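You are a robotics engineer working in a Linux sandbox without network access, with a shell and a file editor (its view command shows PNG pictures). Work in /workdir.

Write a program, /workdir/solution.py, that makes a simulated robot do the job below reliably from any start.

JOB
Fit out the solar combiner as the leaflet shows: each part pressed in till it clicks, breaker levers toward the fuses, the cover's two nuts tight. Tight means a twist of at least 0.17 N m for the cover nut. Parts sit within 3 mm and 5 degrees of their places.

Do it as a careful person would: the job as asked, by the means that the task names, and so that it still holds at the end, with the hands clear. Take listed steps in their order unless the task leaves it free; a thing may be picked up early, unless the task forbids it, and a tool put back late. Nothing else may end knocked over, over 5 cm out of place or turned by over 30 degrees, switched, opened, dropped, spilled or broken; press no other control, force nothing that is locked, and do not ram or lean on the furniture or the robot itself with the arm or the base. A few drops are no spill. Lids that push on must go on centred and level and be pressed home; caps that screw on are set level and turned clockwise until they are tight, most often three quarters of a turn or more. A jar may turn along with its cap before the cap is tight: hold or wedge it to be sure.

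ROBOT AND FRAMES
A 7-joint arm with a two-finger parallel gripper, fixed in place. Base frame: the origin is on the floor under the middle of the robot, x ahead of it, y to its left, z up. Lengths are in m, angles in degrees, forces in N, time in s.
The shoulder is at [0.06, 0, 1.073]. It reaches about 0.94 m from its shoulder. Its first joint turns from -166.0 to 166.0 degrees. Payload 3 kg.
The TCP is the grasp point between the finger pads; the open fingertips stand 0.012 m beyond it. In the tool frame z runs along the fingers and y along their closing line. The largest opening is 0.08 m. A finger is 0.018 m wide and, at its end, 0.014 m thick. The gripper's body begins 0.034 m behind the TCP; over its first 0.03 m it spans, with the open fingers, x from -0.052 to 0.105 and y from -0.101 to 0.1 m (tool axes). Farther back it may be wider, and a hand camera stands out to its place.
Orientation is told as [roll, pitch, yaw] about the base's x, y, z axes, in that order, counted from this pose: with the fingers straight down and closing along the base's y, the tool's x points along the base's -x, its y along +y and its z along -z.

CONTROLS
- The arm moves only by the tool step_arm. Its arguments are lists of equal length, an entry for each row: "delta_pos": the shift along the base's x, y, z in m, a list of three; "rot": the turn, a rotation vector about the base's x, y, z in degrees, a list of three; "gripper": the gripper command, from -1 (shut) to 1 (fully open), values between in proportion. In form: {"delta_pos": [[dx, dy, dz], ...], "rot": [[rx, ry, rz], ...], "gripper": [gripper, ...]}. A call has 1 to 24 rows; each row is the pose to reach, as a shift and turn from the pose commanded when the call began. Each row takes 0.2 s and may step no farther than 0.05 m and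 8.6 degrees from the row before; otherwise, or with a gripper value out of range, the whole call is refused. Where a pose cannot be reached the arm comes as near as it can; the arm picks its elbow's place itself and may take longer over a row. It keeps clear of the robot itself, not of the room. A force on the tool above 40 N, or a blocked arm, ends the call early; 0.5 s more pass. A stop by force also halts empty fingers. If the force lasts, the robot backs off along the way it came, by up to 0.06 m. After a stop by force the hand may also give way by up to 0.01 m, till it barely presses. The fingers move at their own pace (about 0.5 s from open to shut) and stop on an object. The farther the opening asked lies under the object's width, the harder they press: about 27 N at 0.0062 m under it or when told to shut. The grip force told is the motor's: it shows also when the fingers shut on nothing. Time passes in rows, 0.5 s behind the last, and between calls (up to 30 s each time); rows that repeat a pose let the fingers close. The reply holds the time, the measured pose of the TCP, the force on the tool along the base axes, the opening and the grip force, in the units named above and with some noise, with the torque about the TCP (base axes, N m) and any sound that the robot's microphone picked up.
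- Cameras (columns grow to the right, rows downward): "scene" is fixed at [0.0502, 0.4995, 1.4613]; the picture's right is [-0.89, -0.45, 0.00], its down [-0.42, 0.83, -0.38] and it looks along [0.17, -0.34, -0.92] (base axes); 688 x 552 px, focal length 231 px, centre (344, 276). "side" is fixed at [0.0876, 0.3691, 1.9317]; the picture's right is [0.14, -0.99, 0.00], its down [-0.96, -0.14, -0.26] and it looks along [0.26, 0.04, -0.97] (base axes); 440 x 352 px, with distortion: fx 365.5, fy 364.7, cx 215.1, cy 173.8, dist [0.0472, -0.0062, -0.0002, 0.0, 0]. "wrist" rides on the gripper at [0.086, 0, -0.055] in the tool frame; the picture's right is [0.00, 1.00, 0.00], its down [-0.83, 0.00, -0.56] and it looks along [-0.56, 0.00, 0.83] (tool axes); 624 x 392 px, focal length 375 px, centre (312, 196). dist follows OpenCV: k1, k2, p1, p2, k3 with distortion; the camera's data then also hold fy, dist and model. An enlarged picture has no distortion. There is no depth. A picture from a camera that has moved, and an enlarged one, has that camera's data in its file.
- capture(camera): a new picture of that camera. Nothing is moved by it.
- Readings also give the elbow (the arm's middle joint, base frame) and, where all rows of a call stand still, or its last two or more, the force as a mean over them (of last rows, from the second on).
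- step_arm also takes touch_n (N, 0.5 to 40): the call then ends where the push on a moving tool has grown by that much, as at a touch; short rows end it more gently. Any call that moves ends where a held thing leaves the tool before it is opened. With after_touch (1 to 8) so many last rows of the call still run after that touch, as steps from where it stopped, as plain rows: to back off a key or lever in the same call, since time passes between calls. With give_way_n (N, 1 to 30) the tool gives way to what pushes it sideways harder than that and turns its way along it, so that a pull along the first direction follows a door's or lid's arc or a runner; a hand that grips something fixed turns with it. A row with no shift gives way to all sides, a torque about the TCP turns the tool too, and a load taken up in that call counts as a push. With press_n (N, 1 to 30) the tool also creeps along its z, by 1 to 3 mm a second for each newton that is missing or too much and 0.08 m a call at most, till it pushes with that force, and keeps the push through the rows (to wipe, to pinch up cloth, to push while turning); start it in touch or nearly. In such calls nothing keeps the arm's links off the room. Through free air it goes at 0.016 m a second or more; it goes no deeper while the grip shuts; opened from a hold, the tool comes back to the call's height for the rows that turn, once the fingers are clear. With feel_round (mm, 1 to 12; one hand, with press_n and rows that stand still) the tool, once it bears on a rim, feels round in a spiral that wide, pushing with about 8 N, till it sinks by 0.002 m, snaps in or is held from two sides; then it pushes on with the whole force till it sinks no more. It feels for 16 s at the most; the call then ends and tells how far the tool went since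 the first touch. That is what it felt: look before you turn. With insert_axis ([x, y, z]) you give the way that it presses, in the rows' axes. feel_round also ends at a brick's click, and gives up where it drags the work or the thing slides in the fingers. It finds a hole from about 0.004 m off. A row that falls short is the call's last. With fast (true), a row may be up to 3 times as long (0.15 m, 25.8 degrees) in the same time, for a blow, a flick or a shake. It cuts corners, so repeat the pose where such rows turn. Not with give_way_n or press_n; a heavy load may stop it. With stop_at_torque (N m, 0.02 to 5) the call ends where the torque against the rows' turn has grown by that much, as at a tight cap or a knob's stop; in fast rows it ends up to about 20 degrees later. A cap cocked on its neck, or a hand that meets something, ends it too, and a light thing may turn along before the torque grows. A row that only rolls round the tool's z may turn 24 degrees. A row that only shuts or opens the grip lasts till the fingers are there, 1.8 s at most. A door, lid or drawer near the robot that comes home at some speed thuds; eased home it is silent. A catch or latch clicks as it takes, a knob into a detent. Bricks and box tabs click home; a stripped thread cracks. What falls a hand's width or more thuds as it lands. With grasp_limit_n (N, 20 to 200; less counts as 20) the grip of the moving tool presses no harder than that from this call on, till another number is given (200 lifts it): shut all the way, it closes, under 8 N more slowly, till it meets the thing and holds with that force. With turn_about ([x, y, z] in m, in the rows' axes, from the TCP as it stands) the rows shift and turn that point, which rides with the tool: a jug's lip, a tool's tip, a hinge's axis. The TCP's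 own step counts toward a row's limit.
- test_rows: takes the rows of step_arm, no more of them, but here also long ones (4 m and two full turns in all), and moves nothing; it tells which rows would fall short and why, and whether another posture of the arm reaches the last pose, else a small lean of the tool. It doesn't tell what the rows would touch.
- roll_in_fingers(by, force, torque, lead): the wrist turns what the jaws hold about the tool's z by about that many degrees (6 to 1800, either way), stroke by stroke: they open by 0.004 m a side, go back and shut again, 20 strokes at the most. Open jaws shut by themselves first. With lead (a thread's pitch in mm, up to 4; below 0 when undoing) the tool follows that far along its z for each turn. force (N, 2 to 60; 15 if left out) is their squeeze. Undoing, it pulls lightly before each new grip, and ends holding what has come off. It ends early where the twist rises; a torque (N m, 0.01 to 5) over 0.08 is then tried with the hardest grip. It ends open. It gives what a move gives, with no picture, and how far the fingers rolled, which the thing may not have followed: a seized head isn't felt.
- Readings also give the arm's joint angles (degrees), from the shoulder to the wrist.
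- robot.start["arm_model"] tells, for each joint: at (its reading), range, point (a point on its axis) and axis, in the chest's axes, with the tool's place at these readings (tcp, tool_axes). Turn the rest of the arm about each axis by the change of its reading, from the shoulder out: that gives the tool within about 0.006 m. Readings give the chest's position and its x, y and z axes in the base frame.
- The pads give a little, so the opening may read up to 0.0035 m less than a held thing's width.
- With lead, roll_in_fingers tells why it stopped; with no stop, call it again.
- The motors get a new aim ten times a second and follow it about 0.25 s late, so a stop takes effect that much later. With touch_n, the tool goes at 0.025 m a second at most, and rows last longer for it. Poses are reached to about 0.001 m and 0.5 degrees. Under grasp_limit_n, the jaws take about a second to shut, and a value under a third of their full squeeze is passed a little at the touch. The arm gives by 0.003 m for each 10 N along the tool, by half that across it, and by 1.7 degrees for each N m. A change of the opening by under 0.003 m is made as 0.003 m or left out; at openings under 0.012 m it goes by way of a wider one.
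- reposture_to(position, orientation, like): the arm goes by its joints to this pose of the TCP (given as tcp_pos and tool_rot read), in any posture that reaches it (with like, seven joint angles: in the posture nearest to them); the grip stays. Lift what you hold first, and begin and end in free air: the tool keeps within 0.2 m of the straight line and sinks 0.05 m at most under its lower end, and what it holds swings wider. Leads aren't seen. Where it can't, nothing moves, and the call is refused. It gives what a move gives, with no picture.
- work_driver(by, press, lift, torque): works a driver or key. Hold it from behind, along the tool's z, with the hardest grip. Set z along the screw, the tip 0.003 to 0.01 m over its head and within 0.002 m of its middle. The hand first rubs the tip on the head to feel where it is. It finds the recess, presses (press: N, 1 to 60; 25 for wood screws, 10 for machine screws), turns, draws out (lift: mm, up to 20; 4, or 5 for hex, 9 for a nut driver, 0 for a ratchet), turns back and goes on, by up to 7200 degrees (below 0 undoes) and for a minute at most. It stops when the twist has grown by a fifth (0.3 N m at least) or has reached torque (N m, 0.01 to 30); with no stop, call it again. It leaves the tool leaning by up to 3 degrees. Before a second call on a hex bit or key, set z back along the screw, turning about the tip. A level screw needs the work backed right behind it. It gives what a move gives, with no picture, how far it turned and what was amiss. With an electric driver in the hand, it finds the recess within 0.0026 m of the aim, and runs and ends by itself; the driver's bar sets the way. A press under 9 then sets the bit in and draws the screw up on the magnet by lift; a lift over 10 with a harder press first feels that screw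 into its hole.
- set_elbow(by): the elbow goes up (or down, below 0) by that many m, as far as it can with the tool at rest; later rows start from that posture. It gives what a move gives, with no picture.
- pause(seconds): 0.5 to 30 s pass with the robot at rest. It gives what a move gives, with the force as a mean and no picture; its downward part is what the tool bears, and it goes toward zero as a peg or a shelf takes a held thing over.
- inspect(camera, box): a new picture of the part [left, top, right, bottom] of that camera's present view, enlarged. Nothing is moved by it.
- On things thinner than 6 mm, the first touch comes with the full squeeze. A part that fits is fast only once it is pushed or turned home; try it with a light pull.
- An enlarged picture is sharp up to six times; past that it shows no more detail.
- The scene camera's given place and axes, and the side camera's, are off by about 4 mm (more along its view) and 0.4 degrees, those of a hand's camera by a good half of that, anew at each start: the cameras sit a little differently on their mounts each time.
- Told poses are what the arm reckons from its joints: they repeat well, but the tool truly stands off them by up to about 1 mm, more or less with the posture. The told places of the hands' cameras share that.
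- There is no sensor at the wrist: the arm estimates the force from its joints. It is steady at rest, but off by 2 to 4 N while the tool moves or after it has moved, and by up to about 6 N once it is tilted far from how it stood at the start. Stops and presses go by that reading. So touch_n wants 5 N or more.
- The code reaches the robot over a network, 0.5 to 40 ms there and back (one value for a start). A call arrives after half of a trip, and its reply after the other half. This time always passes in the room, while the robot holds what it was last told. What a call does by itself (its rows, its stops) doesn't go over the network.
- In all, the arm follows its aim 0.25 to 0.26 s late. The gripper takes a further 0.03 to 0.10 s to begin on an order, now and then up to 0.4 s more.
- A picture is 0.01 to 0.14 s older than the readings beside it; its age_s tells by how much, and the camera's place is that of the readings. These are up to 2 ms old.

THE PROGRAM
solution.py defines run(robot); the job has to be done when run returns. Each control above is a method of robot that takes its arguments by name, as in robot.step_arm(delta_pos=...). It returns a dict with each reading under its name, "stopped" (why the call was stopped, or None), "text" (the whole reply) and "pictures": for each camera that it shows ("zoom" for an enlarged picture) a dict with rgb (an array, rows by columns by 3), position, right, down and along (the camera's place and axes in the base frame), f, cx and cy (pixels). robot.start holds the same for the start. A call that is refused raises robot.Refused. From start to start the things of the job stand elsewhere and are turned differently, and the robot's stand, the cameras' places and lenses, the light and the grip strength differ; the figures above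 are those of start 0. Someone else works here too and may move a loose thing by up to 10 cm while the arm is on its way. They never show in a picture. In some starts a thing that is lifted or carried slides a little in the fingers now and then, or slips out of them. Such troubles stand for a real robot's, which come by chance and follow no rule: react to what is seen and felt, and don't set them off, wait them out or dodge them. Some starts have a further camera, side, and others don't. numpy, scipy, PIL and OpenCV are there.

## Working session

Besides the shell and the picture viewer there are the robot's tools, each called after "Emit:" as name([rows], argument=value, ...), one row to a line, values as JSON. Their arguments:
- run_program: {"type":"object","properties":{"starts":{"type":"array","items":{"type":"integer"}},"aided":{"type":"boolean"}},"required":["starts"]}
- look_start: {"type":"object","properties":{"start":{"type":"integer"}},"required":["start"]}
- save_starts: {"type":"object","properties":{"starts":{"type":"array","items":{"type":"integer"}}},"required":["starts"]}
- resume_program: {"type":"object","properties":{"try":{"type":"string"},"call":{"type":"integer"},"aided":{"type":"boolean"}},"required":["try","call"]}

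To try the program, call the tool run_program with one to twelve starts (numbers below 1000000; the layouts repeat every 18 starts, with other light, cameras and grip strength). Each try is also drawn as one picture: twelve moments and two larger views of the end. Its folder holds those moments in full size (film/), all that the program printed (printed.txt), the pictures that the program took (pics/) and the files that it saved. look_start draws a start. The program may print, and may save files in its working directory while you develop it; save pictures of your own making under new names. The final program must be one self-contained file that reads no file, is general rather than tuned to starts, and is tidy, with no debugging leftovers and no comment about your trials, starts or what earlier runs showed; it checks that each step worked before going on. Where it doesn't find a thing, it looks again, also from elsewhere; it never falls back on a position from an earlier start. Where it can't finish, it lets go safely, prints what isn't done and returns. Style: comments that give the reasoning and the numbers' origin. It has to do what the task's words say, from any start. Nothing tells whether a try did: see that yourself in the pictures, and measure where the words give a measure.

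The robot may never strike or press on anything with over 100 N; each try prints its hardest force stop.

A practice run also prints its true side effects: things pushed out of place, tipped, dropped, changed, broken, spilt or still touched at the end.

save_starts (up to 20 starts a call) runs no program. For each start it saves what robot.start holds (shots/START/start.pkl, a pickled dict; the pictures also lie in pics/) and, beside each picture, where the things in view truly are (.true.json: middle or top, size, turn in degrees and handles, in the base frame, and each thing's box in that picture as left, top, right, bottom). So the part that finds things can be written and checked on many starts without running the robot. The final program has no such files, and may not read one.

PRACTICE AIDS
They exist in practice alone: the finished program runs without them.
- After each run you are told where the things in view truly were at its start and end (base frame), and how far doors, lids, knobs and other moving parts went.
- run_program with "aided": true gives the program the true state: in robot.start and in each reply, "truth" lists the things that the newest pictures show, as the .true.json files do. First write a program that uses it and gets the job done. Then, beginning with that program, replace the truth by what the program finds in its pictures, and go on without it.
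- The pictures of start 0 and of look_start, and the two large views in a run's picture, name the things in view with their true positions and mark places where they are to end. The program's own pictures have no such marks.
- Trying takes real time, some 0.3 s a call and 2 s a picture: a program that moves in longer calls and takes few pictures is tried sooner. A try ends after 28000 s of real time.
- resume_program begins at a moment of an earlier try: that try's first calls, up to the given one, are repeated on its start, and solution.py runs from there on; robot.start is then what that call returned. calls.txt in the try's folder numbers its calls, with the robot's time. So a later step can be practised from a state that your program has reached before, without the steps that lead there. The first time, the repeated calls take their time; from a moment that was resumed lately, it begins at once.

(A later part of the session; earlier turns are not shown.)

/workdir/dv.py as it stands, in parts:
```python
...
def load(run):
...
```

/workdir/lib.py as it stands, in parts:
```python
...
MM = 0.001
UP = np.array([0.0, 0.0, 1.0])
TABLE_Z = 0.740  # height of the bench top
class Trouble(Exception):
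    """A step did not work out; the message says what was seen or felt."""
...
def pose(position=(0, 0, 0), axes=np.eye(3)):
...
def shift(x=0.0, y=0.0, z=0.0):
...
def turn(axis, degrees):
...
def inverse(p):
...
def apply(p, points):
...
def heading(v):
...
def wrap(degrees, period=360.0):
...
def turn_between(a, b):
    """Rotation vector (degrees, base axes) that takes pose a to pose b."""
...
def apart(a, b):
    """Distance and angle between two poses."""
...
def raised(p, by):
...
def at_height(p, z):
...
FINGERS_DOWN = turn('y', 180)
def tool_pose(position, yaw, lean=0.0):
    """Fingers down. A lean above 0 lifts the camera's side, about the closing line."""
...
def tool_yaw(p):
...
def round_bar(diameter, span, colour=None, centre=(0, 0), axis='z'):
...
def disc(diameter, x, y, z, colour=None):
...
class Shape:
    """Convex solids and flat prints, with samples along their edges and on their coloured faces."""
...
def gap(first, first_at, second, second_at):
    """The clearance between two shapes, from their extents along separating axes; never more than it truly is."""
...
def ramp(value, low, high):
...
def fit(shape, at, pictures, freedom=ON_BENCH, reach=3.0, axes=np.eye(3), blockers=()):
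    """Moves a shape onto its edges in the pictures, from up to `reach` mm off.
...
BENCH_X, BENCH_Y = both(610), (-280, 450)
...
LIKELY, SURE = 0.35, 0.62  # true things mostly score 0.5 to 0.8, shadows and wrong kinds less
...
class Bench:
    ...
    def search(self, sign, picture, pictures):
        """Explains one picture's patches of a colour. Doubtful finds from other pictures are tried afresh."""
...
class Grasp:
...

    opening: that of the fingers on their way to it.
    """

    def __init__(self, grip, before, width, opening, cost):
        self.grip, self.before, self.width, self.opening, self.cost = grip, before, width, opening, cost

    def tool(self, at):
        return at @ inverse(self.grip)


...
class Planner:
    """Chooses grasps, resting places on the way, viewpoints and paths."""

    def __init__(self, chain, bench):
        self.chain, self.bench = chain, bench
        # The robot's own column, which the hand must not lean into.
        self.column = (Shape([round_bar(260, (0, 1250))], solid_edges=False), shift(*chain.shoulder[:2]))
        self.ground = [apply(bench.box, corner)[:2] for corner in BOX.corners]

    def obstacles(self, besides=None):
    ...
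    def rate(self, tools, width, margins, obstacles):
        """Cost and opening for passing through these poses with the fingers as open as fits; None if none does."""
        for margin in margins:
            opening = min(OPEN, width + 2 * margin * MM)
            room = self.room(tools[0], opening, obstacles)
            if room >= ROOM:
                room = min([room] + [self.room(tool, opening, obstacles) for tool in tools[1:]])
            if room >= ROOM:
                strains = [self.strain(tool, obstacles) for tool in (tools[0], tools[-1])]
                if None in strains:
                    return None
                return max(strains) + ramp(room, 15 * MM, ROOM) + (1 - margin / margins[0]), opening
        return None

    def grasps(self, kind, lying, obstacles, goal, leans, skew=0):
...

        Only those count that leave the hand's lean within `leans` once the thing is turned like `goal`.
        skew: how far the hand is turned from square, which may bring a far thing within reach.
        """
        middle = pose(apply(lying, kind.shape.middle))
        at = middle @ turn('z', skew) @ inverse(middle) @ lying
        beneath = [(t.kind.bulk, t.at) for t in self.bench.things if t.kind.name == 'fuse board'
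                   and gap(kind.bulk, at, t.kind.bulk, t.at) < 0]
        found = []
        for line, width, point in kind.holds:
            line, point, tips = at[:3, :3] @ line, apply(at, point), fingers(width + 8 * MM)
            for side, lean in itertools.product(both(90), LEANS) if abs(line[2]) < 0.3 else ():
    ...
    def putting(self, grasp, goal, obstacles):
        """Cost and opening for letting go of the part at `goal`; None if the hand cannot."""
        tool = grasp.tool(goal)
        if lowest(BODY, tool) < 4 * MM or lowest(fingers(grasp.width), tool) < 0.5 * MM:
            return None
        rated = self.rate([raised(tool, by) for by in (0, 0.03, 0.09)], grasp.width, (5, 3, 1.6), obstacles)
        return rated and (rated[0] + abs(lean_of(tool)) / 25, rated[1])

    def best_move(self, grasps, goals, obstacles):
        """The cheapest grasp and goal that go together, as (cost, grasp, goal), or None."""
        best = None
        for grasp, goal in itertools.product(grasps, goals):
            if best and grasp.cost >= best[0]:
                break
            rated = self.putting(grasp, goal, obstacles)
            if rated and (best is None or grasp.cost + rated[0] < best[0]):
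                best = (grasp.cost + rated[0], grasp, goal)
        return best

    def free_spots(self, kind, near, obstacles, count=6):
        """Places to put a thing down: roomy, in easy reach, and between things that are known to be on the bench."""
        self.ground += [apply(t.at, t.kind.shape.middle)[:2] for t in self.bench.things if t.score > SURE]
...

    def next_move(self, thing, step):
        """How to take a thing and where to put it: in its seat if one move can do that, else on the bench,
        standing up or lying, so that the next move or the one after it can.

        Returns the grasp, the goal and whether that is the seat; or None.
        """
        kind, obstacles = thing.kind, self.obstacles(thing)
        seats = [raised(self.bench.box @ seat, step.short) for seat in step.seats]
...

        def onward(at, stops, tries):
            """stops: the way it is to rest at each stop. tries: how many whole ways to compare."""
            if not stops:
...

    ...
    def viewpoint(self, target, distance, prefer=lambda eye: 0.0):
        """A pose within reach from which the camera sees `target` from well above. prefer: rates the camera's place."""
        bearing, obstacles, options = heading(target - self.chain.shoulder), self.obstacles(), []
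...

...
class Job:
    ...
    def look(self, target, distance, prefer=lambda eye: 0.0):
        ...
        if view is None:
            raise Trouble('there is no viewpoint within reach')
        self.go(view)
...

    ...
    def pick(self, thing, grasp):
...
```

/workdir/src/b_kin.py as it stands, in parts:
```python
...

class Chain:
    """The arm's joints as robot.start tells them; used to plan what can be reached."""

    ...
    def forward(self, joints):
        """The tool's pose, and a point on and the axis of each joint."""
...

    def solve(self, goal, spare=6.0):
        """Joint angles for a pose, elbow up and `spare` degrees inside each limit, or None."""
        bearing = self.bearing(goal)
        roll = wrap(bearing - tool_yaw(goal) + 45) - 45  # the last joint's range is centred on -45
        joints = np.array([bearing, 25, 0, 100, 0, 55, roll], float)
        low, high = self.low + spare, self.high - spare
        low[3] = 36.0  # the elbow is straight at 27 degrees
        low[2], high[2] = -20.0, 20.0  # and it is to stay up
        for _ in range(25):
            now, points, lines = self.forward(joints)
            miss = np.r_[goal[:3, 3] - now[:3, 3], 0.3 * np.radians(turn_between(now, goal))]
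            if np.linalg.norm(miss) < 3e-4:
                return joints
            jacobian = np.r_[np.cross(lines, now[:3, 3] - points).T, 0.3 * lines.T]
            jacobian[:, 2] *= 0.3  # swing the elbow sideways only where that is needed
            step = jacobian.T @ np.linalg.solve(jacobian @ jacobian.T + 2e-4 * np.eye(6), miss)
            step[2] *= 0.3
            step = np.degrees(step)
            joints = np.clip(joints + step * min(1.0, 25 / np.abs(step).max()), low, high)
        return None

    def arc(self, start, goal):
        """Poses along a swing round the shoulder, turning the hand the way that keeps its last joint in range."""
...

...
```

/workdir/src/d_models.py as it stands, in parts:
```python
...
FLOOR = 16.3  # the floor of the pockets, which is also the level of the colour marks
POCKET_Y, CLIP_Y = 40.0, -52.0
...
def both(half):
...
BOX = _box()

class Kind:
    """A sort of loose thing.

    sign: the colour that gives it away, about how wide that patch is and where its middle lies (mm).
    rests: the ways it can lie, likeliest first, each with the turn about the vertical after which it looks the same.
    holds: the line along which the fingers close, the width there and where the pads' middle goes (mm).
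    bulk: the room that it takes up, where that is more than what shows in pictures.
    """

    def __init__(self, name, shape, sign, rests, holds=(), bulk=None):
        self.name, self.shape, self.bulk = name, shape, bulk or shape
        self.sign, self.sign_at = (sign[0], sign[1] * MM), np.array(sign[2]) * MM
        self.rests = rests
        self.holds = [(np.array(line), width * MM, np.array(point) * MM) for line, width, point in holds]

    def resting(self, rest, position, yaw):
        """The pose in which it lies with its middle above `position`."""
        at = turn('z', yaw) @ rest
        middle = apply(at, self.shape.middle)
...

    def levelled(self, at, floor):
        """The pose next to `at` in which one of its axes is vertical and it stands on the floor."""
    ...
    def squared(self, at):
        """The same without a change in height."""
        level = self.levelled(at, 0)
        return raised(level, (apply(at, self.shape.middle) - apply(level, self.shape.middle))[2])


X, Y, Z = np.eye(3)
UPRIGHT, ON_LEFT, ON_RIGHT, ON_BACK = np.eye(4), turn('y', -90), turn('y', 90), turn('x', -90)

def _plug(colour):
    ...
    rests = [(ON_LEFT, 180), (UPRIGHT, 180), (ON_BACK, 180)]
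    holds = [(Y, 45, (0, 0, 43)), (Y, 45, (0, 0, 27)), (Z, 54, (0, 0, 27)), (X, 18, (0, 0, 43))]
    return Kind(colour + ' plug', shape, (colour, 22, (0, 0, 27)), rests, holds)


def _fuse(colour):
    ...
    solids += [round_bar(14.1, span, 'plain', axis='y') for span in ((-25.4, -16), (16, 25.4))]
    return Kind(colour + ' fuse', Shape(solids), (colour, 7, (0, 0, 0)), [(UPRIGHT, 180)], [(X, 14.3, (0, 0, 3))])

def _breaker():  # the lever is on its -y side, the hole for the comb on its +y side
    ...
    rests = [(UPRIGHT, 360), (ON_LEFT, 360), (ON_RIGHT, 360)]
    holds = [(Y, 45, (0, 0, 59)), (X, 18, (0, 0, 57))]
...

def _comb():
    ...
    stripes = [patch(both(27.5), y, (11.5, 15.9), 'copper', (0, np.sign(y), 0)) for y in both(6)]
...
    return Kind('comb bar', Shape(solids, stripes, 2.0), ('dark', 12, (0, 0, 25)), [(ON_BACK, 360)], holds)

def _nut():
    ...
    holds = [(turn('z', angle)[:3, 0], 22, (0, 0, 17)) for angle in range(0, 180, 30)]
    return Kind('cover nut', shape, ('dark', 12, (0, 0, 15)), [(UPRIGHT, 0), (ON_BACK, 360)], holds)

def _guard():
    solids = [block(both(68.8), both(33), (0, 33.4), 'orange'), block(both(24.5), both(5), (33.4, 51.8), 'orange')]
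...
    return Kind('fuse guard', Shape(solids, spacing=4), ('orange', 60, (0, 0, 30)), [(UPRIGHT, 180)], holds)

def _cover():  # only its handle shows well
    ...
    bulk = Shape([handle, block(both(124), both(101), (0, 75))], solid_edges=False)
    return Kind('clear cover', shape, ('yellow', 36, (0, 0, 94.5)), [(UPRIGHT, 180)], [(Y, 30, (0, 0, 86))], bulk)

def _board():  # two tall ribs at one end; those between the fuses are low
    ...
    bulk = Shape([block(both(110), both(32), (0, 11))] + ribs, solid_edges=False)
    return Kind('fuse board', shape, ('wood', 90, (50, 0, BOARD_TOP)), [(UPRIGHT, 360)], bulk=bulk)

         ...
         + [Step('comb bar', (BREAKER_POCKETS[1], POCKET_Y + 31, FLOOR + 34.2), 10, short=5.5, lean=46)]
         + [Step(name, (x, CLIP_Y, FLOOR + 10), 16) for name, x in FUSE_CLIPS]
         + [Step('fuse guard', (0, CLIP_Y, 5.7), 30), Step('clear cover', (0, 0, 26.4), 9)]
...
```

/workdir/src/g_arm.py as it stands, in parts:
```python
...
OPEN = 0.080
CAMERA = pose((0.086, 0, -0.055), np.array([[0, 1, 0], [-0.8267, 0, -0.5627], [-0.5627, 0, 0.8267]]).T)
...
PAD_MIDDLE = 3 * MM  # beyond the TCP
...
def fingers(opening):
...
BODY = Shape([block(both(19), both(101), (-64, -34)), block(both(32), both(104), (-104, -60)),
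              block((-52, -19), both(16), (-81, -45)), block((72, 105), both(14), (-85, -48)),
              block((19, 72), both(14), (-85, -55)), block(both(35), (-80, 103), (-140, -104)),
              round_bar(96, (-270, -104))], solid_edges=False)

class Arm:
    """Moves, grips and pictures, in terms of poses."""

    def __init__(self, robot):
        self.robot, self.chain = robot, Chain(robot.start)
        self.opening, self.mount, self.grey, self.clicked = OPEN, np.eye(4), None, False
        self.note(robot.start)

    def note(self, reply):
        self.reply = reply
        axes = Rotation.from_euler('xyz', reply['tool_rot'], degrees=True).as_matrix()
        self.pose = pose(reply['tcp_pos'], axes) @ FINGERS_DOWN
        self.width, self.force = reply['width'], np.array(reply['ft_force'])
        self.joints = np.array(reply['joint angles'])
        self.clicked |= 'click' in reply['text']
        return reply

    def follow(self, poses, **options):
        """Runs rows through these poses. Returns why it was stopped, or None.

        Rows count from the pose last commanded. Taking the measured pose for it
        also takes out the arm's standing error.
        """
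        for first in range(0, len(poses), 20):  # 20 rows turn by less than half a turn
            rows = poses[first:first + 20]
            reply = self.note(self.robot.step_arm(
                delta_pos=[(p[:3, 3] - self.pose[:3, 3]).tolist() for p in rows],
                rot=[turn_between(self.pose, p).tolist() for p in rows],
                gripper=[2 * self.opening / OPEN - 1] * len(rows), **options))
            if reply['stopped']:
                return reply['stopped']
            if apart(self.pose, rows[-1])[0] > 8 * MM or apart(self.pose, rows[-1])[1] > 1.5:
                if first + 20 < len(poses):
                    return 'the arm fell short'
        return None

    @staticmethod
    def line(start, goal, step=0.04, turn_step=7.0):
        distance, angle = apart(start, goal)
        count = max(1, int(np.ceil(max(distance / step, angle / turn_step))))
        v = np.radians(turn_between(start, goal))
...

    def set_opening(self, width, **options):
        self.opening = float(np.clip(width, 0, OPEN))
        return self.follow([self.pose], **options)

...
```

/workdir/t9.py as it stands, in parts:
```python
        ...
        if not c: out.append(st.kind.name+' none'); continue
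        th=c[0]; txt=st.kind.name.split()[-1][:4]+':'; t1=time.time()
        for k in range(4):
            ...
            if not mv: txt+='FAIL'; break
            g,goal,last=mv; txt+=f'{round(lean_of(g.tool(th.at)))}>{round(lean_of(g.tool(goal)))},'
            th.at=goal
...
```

View /workdir/v/p.png

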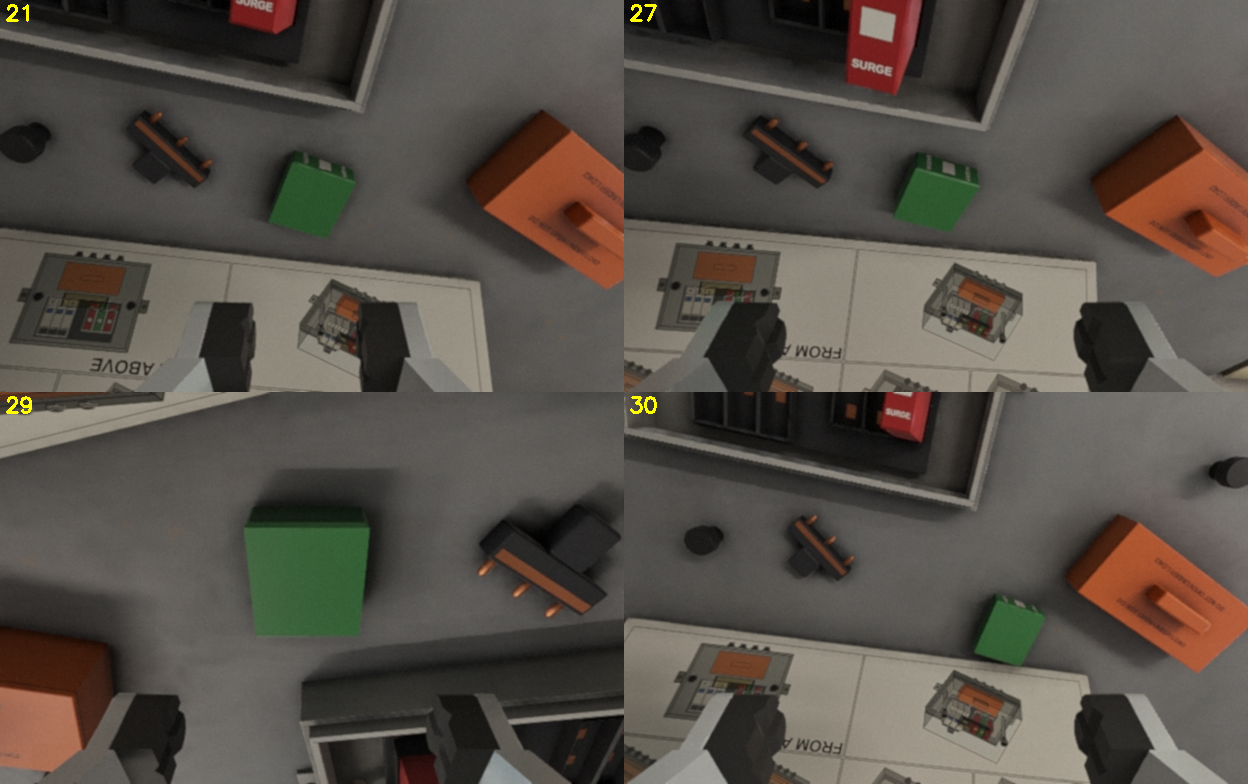

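```bash
cd /workdir
python3 - <<'EOF'
s=open('/workdir/src/d_models.py').read()
a=s.index('class Kind:'); b=s.index('    def resting(')
s=s[:a]+'''class Kind:
    """A sort of loose thing. All its measures are given in mm.

    sign: the colour that gives it away, about how wide that patch is and where its middle lies.
    rests: the ways it can lie, likeliest first, each with the turn about the vertical after which it looks the same.
    holds: the line along which the fingers close, the width there and where the pads' middle goes; best first.
    top: where the shut fingers can push it down, and the line along which they then lie side by side.
    bulk: the room that it takes up, where that is more than what shows in pictures.
    """

    def __init__(self, name, shape, sign, rests, holds=(), top=None, bulk=None):
        self.name, self.shape, self.bulk = name, shape, bulk or shape
        self.sign, self.sign_at = (sign[0], sign[1] * MM), np.array(sign[2]) * MM
        self.rests = rests
        self.holds = [(np.array(line), width * MM, np.array(point) * MM) for line, width, point in holds]
        self.top = top and (np.array(top[0]) * MM, top[1])

'''+s[b:]
s=s.replace("UPRIGHT, ON_LEFT, ON_RIGHT, ON_BACK = np.eye(4), turn('y', -90), turn('y', 90), turn('x', -90)","UPRIGHT, UPSIDE_DOWN = np.eye(4), turn('y', 180)\nON_LEFT, ON_RIGHT, ON_BACK = turn('y', -90), turn('y', 90), turn('x', -90)")
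s=s.replace('''    holds = [(Y, 45, (0, 0, 43)), (Y, 45, (0, 0, 27)), (Z, 54, (0, 0, 27)), (X, 18, (0, 0, 43))]
    return Kind(colour + ' plug', shape, (colour, 22, (0, 0, 27)), rests, holds)''','''    holds = [(Y, 45, (0, 0, z)) for z in (43, 27, 11)] + [(Z, 54, (0, y, 27)) for y in (0, -12, 12)]
    holds += [(X, 18, (0, y, z)) for y, z in ((0, 43), (-12, 27), (12, 27), (0, 11))]
    return Kind(colour + ' plug', shape, (colour, 22, (0, 0, 27)), rests, holds, ((0, 0, 54), Y))''')
s=s.replace('''    return Kind(colour + ' fuse', Shape(solids), (colour, 7, (0, 0, 0)), [(UPRIGHT, 180)], [(X, 14.3, (0, 0, 3))])''','''    holds = [(X, 14, (0, y, 3)) for y in (0, -14, 14)] + [(Y, 51, (0, 0, 3))]
    return Kind(colour + ' fuse', Shape(solids), (colour, 7, (0, 0, 0)), [(UPRIGHT, 180)], holds, ((0, 0, 7), Y))''')
s=s.replace('''    holds = [(Y, 45, (0, 0, 59)), (X, 18, (0, 0, 57))]
    return Kind('breaker', Shape(solids, [disc(6.5, 0, 31, 44.5)]), ('blue', 7, (0, -11, 71)), rests, holds)''','''    holds = [(Y, 45, (0, 0, 58)), (X, 18, (0, 0, 57)), (Z, 67, (0, 9, 33))] + [(Z, 44.5, (0, y, 22)) for y in both(33)]
    shape = Shape(solids, [disc(6.5, 0, 31, 44.5)])
    return Kind('breaker', shape, ('blue', 7, (0, -12, 71)), rests, holds, ((0, 9, 67), Y))''')
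s=s.replace('''    holds = [(X, 19.5, (0, 0, 41)), (X, 58, (0, 0, 17))]
    return Kind('comb bar', Shape(solids, stripes, 2.0), ('dark', 12, (0, 0, 25)), [(ON_BACK, 360)], holds)''','''    holds = [(X, 19.5, (0, 0, 41)), (X, 19.5, (0, 0, 35)), (X, 58, (0, 0, 17)), (Z, 43, (0, 0, 21.5)), (Y, 12, (0, 0, 33))]
    shape = Shape(solids, stripes, 2.0)
    return Kind('comb bar', shape, ('dark', 12, (0, 0, 25)), [(ON_BACK, 360)], holds, ((0, 0, 43), X))''')
s=s.replace("[(UPRIGHT, 0), (ON_BACK, 360)], holds)","[(UPRIGHT, 0), (UPSIDE_DOWN, 0), (ON_BACK, 360)], holds)")
s=s.replace('''    holds = [(Y, 10, (0, 0, 44)), (X, 49, (0, 0, 44))]
    return Kind('fuse guard', Shape(solids, spacing=4), ('orange', 60, (0, 0, 30)), [(UPRIGHT, 180)], holds)''','''    holds = [(X, 49, (0, 0, 44)), (Y, 10, (0, 0, 44))] + [(Y, 66, (x, 0, 25)) for x in both(50)]
    shape = Shape(solids, spacing=4)
    return Kind('fuse guard', shape, ('orange', 60, (0, 0, 30)), [(UPRIGHT, 180)], holds, ((0, 0, 52), X))''')
s=s.replace("[(UPRIGHT, 180)], [(Y, 30, (0, 0, 86))], bulk)","[(UPRIGHT, 180)], [(Y, 30, (0, 0, 86))], bulk=bulk)")
s=s.replace("(x, CLIP_Y, FLOOR + 10), 16)","(x, CLIP_Y, FLOOR + 10.3), 16)")
open('/workdir/src/d_models.py','w').write(s)

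s=open('/workdir/src/g_arm.py').read()
a=s.index('class Arm:'); b=s.index('    @staticmethod\n    def line(')
s=s[:a]+'''class Arm:
    """Moves, grips and pictures, in terms of poses."""

    def __init__(self, robot):
        self.robot, self.chain = robot, Chain(robot.start)
        self.opening, self.mount, self.grey = OPEN, np.eye(4), None
        self.clicked, self.holding = False, False
        self.note(robot.start)

    def note(self, reply):
        axes = Rotation.from_euler('xyz', reply['tool_rot'], degrees=True).as_matrix()
        self.pose = pose(reply['tcp_pos'], axes) @ FINGERS_DOWN
        self.width, self.joints = reply['width'], np.array(reply['joint angles'])
        self.clicked |= bool(re.search('heard:.*(snap|click)', reply['text']))
        if self.holding and (self.width < 3 * MM or 'left the tool' in (reply['stopped'] or '')):
            self.holding = False
            raise Trouble('the part slipped out of the fingers')
        return reply

    def follow(self, poses, **options):
        """Runs rows through these poses. Returns whether a stop that the options ask for ended them.

        Rows count from the pose last commanded. Taking the measured pose for it
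        also takes out the arm's standing error.
        """
        for first in range(0, len(poses), 20):  # 20 rows turn by less than half a turn
            rows = poses[first:first + 20]
            try:
                reply = self.note(self.robot.step_arm(
                    delta_pos=[(p[:3, 3] - self.pose[:3, 3]).tolist() for p in rows],
                    rot=[turn_between(self.pose, p).tolist() for p in rows],
                    gripper=[2 * self.opening / OPEN - 1] * len(rows), **options))
            except self.robot.Refused as refusal:
                raise Trouble(f'a move was refused: {refusal}') from None
            if reply['stopped'] and not options:
                raise Trouble(reply['stopped'])
            if reply['stopped']:
                return True
            distance, angle = apart(self.pose, rows[-1])
            if not options and (distance > 8 * MM or angle > 2):
                raise Trouble(f'the hand stopped {distance / MM:.0f} mm and {angle:.0f} degrees short')
        return False

'''+s[b:]
s=s.replace('''    def set_opening(''','''    def settle(self, goal):
        """Moves to a pose and takes out what is left of the error; the joints alone reach it to about 1 mm."""
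        for _ in range(4):
            self.move(goal, 0.01)
            distance, angle = apart(self.pose, goal)
            if distance < 0.35 * MM and angle < 0.3:
                break

    def set_opening(''')
s=s.replace('''    def set_opening(self, width, **options):
        self.opening = float(np.clip(width, 0, OPEN))
        return self.follow([self.pose], **options)''','''    def set_opening(self, width):
        self.opening, self.holding = float(np.clip(width, 0, OPEN)), False
        self.follow([self.pose])''')
open('/workdir/src/g_arm.py','w').write(s)
EOF
cat > src/i_plan.py <<'EOF'


# ---------------------------------------------------------------- planning

# Leans of the hand at a pick. Near the bench, the block beside the fingers allows 50 degrees one way and the
# camera 40 the other way. A lean at the pick and the opposite one at the set-down make the quarter turn
# that stands a lying part up; the part is then held higher up, where the hand may lean by 70 degrees.
LEANS = (0, -10, 10, -20, 20, -30, 30, -40, 40, 50)
SET_DOWN_LEANS = (-46, 72)
HOVER = 0.075  # far enough off for the camera to have the part in the middle of its picture
ROOM = 4 * MM  # least clearance of the hand; the fingers' places are known better, and need 1 mm
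TRAVEL_ROOM = 0.018  # rows are 0.04 m apart, so nothing fits unnoticed between two of them


class Grasp:
    """grip: the part's pose in the tool frame. before: the same before the closing jaws have turned it square.

    opening: that of the fingers on their way to it. way: the direction, in the tool frame, from which they come.
    """

    def __init__(self, grip, before, width, opening, way, cost):
        self.grip, self.before, self.width, self.opening, self.way, self.cost = grip, before, width, opening, way, cost

    def tool(self, at):
        return at @ inverse(self.grip)


def lean_of(tool):
    return float(np.degrees(np.arctan2(tool[2, 0], -tool[2, 2])))


def lowest(shape, at):
    return float((shape.corners @ at[2, :3]).min() + at[2, 3] - TABLE_Z)


def tool_across(point, line):
    """The pose with the pads' middle at a point, closing along a line, and as upright as that allows."""
    down = line * line[2] - UP
    down /= np.linalg.norm(down)
    return pose(point, np.c_[np.cross(line, down), line, down])


class Planner:
    """Chooses grasps, resting places on the way, viewpoints and paths."""

    def __init__(self, chain, bench):
        self.chain, self.bench = chain, bench
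        # The robot's own column, which the hand must not lean into.
        self.column = (Shape([round_bar(260, (0, 1250))], solid_edges=False), shift(*chain.shoulder[:2]))
        self.ground = [apply(bench.box, corner)[:2] for corner in BOX.corners]

    def obstacles(self, besides=None):
        return self.bench.obstacles(besides) + [self.column]

    @staticmethod
    def room(tool, opening, obstacles, enough=-1.0):
        """The hand's clearance from these obstacles. Gives up once it is less than `enough`."""
        least = 1.0
        for shape, spare in ((fingers(opening), ROOM - MM), (BODY, 0.0)):
            for other in obstacles:
                least = min(least, gap(shape, tool, *other) + spare)
                if least < enough:
                    return least
        return least

    def strain(self, tool, obstacles):
        """How near the arm is to the ends of its travel (0 to 1); None if it cannot hold this pose."""
        joints = self.chain.solve(tool)
        if joints is None:
            return None
        _, points, _ = self.chain.forward(joints)
        forearm = np.linspace(points[5], points[3], 8)  # a link about 0.07 m in radius
        if forearm[:, 2].min() < TABLE_Z + 0.08 or any(shape.distance(apply(inverse(at), forearm)).min() < 0.075
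                                                      for shape, at in obstacles if shape is not self.column[0]):
            return None
        spare = np.minimum(joints - self.chain.low, self.chain.high - joints)
        return float(ramp(min(*spare[4:], joints[3] - STRAIGHT_ELBOW), 30, 5))

    def rate(self, tools, width, margins, obstacles):
        """Cost and opening for passing through these poses with the fingers as open as fits; None if none does."""
        for margin in margins:
            opening, room = min(OPEN, width + 2 * margin * MM), 1.0
            for tool in tools:
                room = min(room, self.room(tool, opening, obstacles, ROOM))
                if room < ROOM:
                    break
            else:
                strains = [self.strain(tool, obstacles) for tool in (tools[0], tools[-1])]
                if None in strains:
                    return None
                return max(strains) + ramp(room, 15 * MM, ROOM) + (1 - margin / margins[0]), opening
        return None

    def grasps(self, kind, lying, obstacles, goal, leans=SET_DOWN_LEANS, tight=False):
        """The ways to take a thing, best first.

        Only those count that leave the hand's lean within `leans` once the thing is turned like `goal`.
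        tight: also those with little room, and with the hand turned from square, as far things may need.
        """
        beneath = [(t.kind.bulk, t.at) for t in self.bench.things if t.kind.name == 'fuse board'
                   and gap(kind.bulk, lying, t.kind.bulk, t.at) < 0]
        skews = (0, -14, 14, -28, 28) if tight and kind.name != 'cover nut' else (0,)
        found = []
        for rank, (line, width, point) in enumerate(kind.holds):
            point, tips = apply(lying, point), fingers(width + 8 * MM)
            for skew, side, lean in itertools.product(skews, both(1), LEANS) if abs(lying[2, :3] @ line) < 0.7 else ():
                at = pose(point) @ turn('z', skew) @ pose(-point) @ lying
                tool = tool_across(point, side * at[:3, :3] @ line) @ turn('y', lean) @ shift(z=-PAD_MIDDLE)
                then = goal @ inverse(at) @ tool
                if abs(then[2, 1]) > 0.3 or not leans[0] < lean_of(then) < leans[1]:
                    continue
                # A flat thing is held above its middle, but the fingertips must reach 4 mm past that.
                while lowest(tips, tool) < point[2] - TABLE_Z - 4 * MM:
                    lack = 1.3 * MM - min(lowest(tips, tool), lowest(BODY, tool) - MM,
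                                          *(gap(tips, tool, *other) for other in beneath + [(kind.bulk, at)]))
                    if lack < 0:
                        break
                    tool = raised(tool, max(lack, 0.1 * MM))
                else:
                    continue
                if gap(BODY, tool, kind.bulk, lying) < ROOM:
                    continue
                slant = np.radians(abs(skew))
                across = width / np.cos(slant) + 0.018 * np.tan(slant)  # what the 18 mm wide pads have to span
                for back in (1, 0, 9) if tight and lean else (1,):  # from above, along the fingers, or between the two
                    way = tool[2, :3] - back * UP
                    way /= np.linalg.norm(way)
                    rated = across < OPEN - 5 * MM and self.rate([tool @ pose(by * way) for by in (0, 0.02, 0.045, HOVER)],
                                                                 across, (11, 7, 4, 2.5) if tight else (11, 7, 4), obstacles)
                    if rated:
                        cost = rated[0] + abs(lean) / 25 + abs(skew) / 7 + (0 if kind.name == 'cover nut' else rank / 4)
                        found.append(Grasp(inverse(tool) @ at, inverse(tool) @ lying, width, rated[1], way, cost))
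                        break
        return sorted(found, key=lambda grasp: grasp.cost)

    def putting(self, grasp, goal, obstacles):
        """Cost and opening for letting go of the part at `goal`; None if the hand cannot."""
        tool = grasp.tool(goal)
        if lowest(BODY, tool) < 2 * MM or lowest(fingers(grasp.width), tool) < 0.5 * MM:
            return None
        if self.room(tool, grasp.width, obstacles, ROOM) < ROOM:
            return None
        rated = self.rate([raised(tool, by) for by in (0, 0.03, 0.07)], grasp.width, (5, 3, 1.6), obstacles)
        return rated and (rated[0] + abs(lean_of(tool)) / 25, rated[1])

    def best_move(self, grasps, goals, obstacles):
        """The cheapest grasp and goal that go together, as (cost, grasp, goal), or None."""
        best = None
        for grasp, goal in itertools.product(grasps, goals):
            if best and grasp.cost >= best[0]:
                break
            rated = self.putting(grasp, goal, obstacles)
            if rated and (best is None or grasp.cost + rated[0] < best[0]):
                best = (grasp.cost + rated[0], grasp, goal)
        return best

    def free_spots(self, kind, near, obstacles, count=6):
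        """Places to put a thing down: roomy, in easy reach, and between things that are known to be on the bench."""
        self.ground += [apply(t.at, t.kind.shape.middle)[:2] for t in self.bench.things if t.score > SURE]
        edges = ConvexHull(self.ground).equations
        grid = np.array(list(itertools.product(range(*BENCH_X, 15), range(*BENCH_Y, 15), [5]))) * MM
        spots = apply(self.bench.box, grid)
        spots = spots[(spots[:, :2] @ edges[:, :2].T + edges[:, 2]).max(1) < -0.02]
        room = np.min([shape.distance(apply(inverse(at), spots)) for shape, at in obstacles], axis=0)
        room -= np.hypot(*np.sort(kind.bulk.high - kind.bulk.low)[1:]) / 2
        reach = np.linalg.norm(spots[:, :2] - self.chain.shoulder[:2], axis=1)
        cost = (4 * ramp(room, 0.09, 0) + 4 * np.linalg.norm(spots - near, axis=1)
                + 3 * ramp(reach, 0.62, 0.80) + 3 * ramp(reach, 0.45, 0.30))
        chosen = []
        for k in np.argsort(cost):
            if room[k] > 5 * MM and all(np.linalg.norm(spots[k] - other) > 0.07 for other in chosen):
                chosen.append(np.r_[spots[k, :2], TABLE_Z])
                if len(chosen) == count:
                    break
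        return chosen

    def next_move(self, thing, step, avoiding=None):
        """How to take a thing and where to put it: in its seat if one move can do that, else on the bench,
        standing up or lying, so that the next move or the one after it can.

        avoiding: more obstacles for the later moves. The thing then goes to another place on the bench first.
        Returns the grasp, the goal and whether that is the seat; or None.
        """
        kind, now = thing.kind, self.obstacles(thing)
        later = now + list(avoiding or ())
        seats = [raised(self.bench.box @ seat, step.short) for seat in step.seats]
        start = kind.squared(thing.at)
        spots = self.free_spots(kind, apply(start, kind.shape.middle), later)

        def onward(at, stops, tight=False):
            """stops: the way it is to rest at each stop."""
            obstacles = now if at is start else later
            if not stops:
                return self.best_move(self.grasps(kind, at, obstacles, seats[0], both(step.lean), tight), seats, now)
            grasps, options = self.grasps(kind, at, obstacles, stops[0], tight=tight)[:10], []
            for spot in spots[:6 if at is start else 2] if grasps else ():
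                moves = (self.best_move(grasps, [kind.resting(stops[0], spot, yaw)], now) for yaw in range(0, 360, 20))
                for cost, grasp, goal in sorted(filter(None, moves), key=lambda move: move[0]):
                    remainder = onward(goal, stops[1:])
                    if remainder:
                        options.append((cost + remainder[0], grasp, goal))
                    if len(options) == (5 if at is start else 1):
                        break
                if options:
                    return min(options, key=lambda move: move[0])
            return None

        same = pose(axes=kind.levelled(start, 0)[:3, :3])
        routes = [(), (same,)][avoiding is not None:]
        if kind.name == 'comb bar':  # it cannot stand on its pins
            routes += [(ON_BACK,)]
        elif same[2, 2] < -0.9:
            routes = [(rest, UPRIGHT) for rest in (ON_LEFT, ON_RIGHT)]
        elif same[2, 2] < 0.9:
            routes = [(UPRIGHT,), (same, UPRIGHT)]
        for tight, stops in itertools.product((False, True), routes):
            move = onward(start, stops, tight)
            if move:
                return move[1], move[2], not stops
        return None

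    def viewpoint(self, target, distance, prefer):
        """A pose within reach from which the camera sees `target` from well above. prefer: rates the camera's place."""
        bearing, obstacles, options = heading(target - self.chain.shoulder), self.obstacles(), []
        for lean, swing in itertools.product((24, 12, 0, -12, -24), range(-90, 181, 30)):
            tool = Arm.viewpoint(target, bearing + swing, distance, lean)
            cost = abs(lean - 18) / 30 + abs(swing) / 150 - prefer((tool @ CAMERA)[:3, 3])
            options.append((cost, tool))
        for _, tool in sorted(options, key=lambda option: option[0]):
            if self.room(tool, OPEN, obstacles) > 0.02 and self.strain(tool, obstacles) is not None:
                return tool
        raise Trouble('there is no viewpoint within reach')

    def path(self, start, goal, opening, load=None):
        """A swing round the shoulder that rises over what is in the way. load: (shape, grip).

        A load is carried no higher than need be. The empty hand keeps above the tallest loose thing,
        since it is also used to look for things whose places are not known.
        """
        obstacles = self.obstacles()
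        floor = 0.01 if load or np.linalg.norm((start - goal)[:2, 3]) < 0.06 else 0.09

        def free_height(tool):
            while tool[2, 3] < TABLE_Z + 0.42:
                shapes = [(BODY, tool), (fingers(opening), tool)] + ([(load[0], tool @ load[1])] if load else [])
                room = min(min(lowest(*own) - floor, *(gap(*own, *other) for other in obstacles)) for own in shapes)
                if room > TRAVEL_ROOM:
                    break
                tool = raised(tool, max(TRAVEL_ROOM - room, 6 * MM))
            return tool[2, 3]

        direct = self.chain.arc(start, goal)
        middle = direct[len(direct) // 2]
        out = shift(*self.chain.shoulder[:2], middle[2, 3]) @ turn('z', self.chain.bearing(middle))
        # Where the arm cannot follow the direct way, it goes by way of an upright hand in easy reach.
        vias = [tool_pose((out @ shift(reach))[:3, 3], tool_yaw(middle)) for reach in (0.65, 0.55)]
        for swing in [direct] + [self.chain.arc(start, via) + self.chain.arc(via, goal) for via in vias]:
            swing = [start] + swing
            heights = np.pad([free_height(p) for p in swing], 1, mode='edge')
            heights = np.max([heights[:-2], heights[1:-1], heights[2:]], axis=0)
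            heights = np.minimum(np.maximum.accumulate(heights), np.maximum.accumulate(heights[::-1])[::-1])
            corners = [start] + [at_height(p, z) for p, z in zip(swing, heights)] + [goal]
            if all(self.chain.solve(p, spare=2.0) is not None for p in corners[2:-2:2]):
                break
        rows = [p for a, b in zip(corners, corners[1:]) if apart(a, b) > (0.1 * MM,) or apart(a, b)[1] > 0.1
                for p in Arm.line(a, b, 0.045, 8)]
        return rows + [goal]
EOF
python3 - <<'EOF'
s=open('/workdir/src/i_plan.py').read()
s=s.replace('''        rows = [p for a, b in zip(corners, corners[1:]) if apart(a, b) > (0.1 * MM,) or apart(a, b)[1] > 0.1
                for p in Arm.line(a, b, 0.045, 8)]
        return rows + [goal]
''','''        return [p for a, b in zip(corners, corners[1:]) if not np.allclose(a, b, atol=1e-4)
                for p in Arm.line(a, b, 0.045, 8)] + [goal]
''')
open('/workdir/src/i_plan.py','w').write(s)
s=open('/workdir/src/b_kin.py').read()
s=s.replace("class Chain:","STRAIGHT_ELBOW = 27.0  # the fourth joint's reading\n\n\nclass Chain:")
a=s.index('    def solve('); b=s.index('    def arc(')
s=s[:a]+'''    def solve(self, goal, spare=6.0):
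        """Joint angles for a pose, elbow up and `spare` degrees inside each limit, or None."""
        bearing = self.bearing(goal)
        roll = wrap(bearing - tool_yaw(goal) + 45) - 45  # the last joint's range is centred on -45
        joints = np.array([bearing, 25, 0, 100, 0, 55, roll], float)
        low, high = self.low + spare, self.high - spare
        low[3] = STRAIGHT_ELBOW + 9
        low[2], high[2] = -20.0, 20.0  # the elbow is to stay up
        for _ in range(25):
            now, points, lines = self.forward(joints)
            miss = np.r_[goal[:3, 3] - now[:3, 3], 0.3 * np.radians(turn_between(now, goal))]
            if np.linalg.norm(miss) < 3e-4:
                return joints
            jacobian = np.r_[np.cross(lines, now[:3, 3] - points).T, 0.3 * lines.T]
            jacobian[:, 2] *= 0.3  # swing the elbow sideways only where that is needed
            step = jacobian.T @ np.linalg.solve(jacobian @ jacobian.T + 2e-4 * np.eye(6), miss)
            step[2] *= 0.3
            step = np.degrees(step)
            joints = np.clip(joints + step * min(1.0, 25 / np.abs(step).max()), low, high)
        return None

'''+s[b:]
open('/workdir/src/b_kin.py','w').write(s)
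s=open('/workdir/src/d_models.py').read()
s=s.replace('''        """The same without a change in height."""
        level = self.levelled(at, 0)
        return raised(level, (apply(at, self.shape.middle) - apply(level, self.shape.middle))[2])''','''        """The same without a change in height, and only if it is nearly level; small tilts are errors of the fit."""
        level = self.levelled(at, 0)
        level = raised(level, (apply(at, self.shape.middle) - apply(level, self.shape.middle))[2])
        return level if apart(level, at)[1] < 6 else at''')
open('/workdir/src/d_models.py','w').write(s)
s=open('/workdir/t9.py').read()
s=s.replace("        th=c[0];","        th=c[0];").replace("txt+=f'{round(lean_of(g.tool(th.at)))}>","txt+=f'{\"s\" if apart(g.grip,g.before)[1]>1 else \"\"}{round(lean_of(g.tool(th.at)))}>")
open('/workdir/t9.py','w').write(s)
EOF
./build.sh; export OMP_NUM_THREADS=1; (timeout 570 python3 t9.py 0 0 2 3 4 6 7 9 12 > o1.txt 2>&1 & timeout 570 python3 t9.py 1 13 14 15 17 4 6 > o2.txt 2>&1; wait; cat o1.txt o2.txt | sed 's/0>0,/./g; s/plug/p/g')
```

```text
0 18s p:.50>-40,. p:.-20>70,. p:-20>70,. bar:.50>-40,
2 27s p:.-30>60,. p:50>-40,. p:FAIL(11s) bar:.50>-40,
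3 20s p:-20>70,. p:.50>-40,. p:10>10,50>-40,. bar:.50>-40, nut:FAIL
4 23s p:-20>70,. p:-30>60,. p:FAIL(9s) bar:.50>-40, guar:20>20,. cove:-10>-10,
6 32s p:.-20>70,. p:-20>70,. p:.-30>60,. bar:.50>-40, nut:-30>-30,.(12s)
7 38s p:s20>20,-30>60,.(20s) p:.-30>60,. p:.-30>60,. bar:.50>-40, nut:-10>-10,
9 15s p:50>-40,. p:-30>60,. p:10>10,50>-40,. bar:s.50>-40, nut:-20>-20,
12 22s p:.50>-40,. p:-20>70,. p:.50>-40,. bar:.50>-40, guar:-30>-30,-10>-10, nut:-10>-10, nut:FAIL
13 19s p:50>-40,. p:.-20>70,. p:.-20>70,. bar:.50>-40, nut:-20>-20, nut:10>10,
14 17s p:.-20>70,. p:20>20,-20>70,. p:.-30>60,. bar:.50>-40,
15 22s p:50>-40,. p:.50>-40,. p:.-20>70,. bar:.50>-40, guar:30>30,. nut:-10>-10, nut:FAIL
17 20s p:.-20>70,. p:.50>-40,. p:-20>70,. bar:.50>-40, nut:FAIL
4 28s p:.50>-40,. p:.-20>70,. p:FAIL(9s) bar:.50>-40, guar:20>20,. cove:-10>-10,
6 33s p:-30>60,. p:.-20>70,. p:.-30>60,. bar:.50>-40, nut:-30>-30,.(12s)
```

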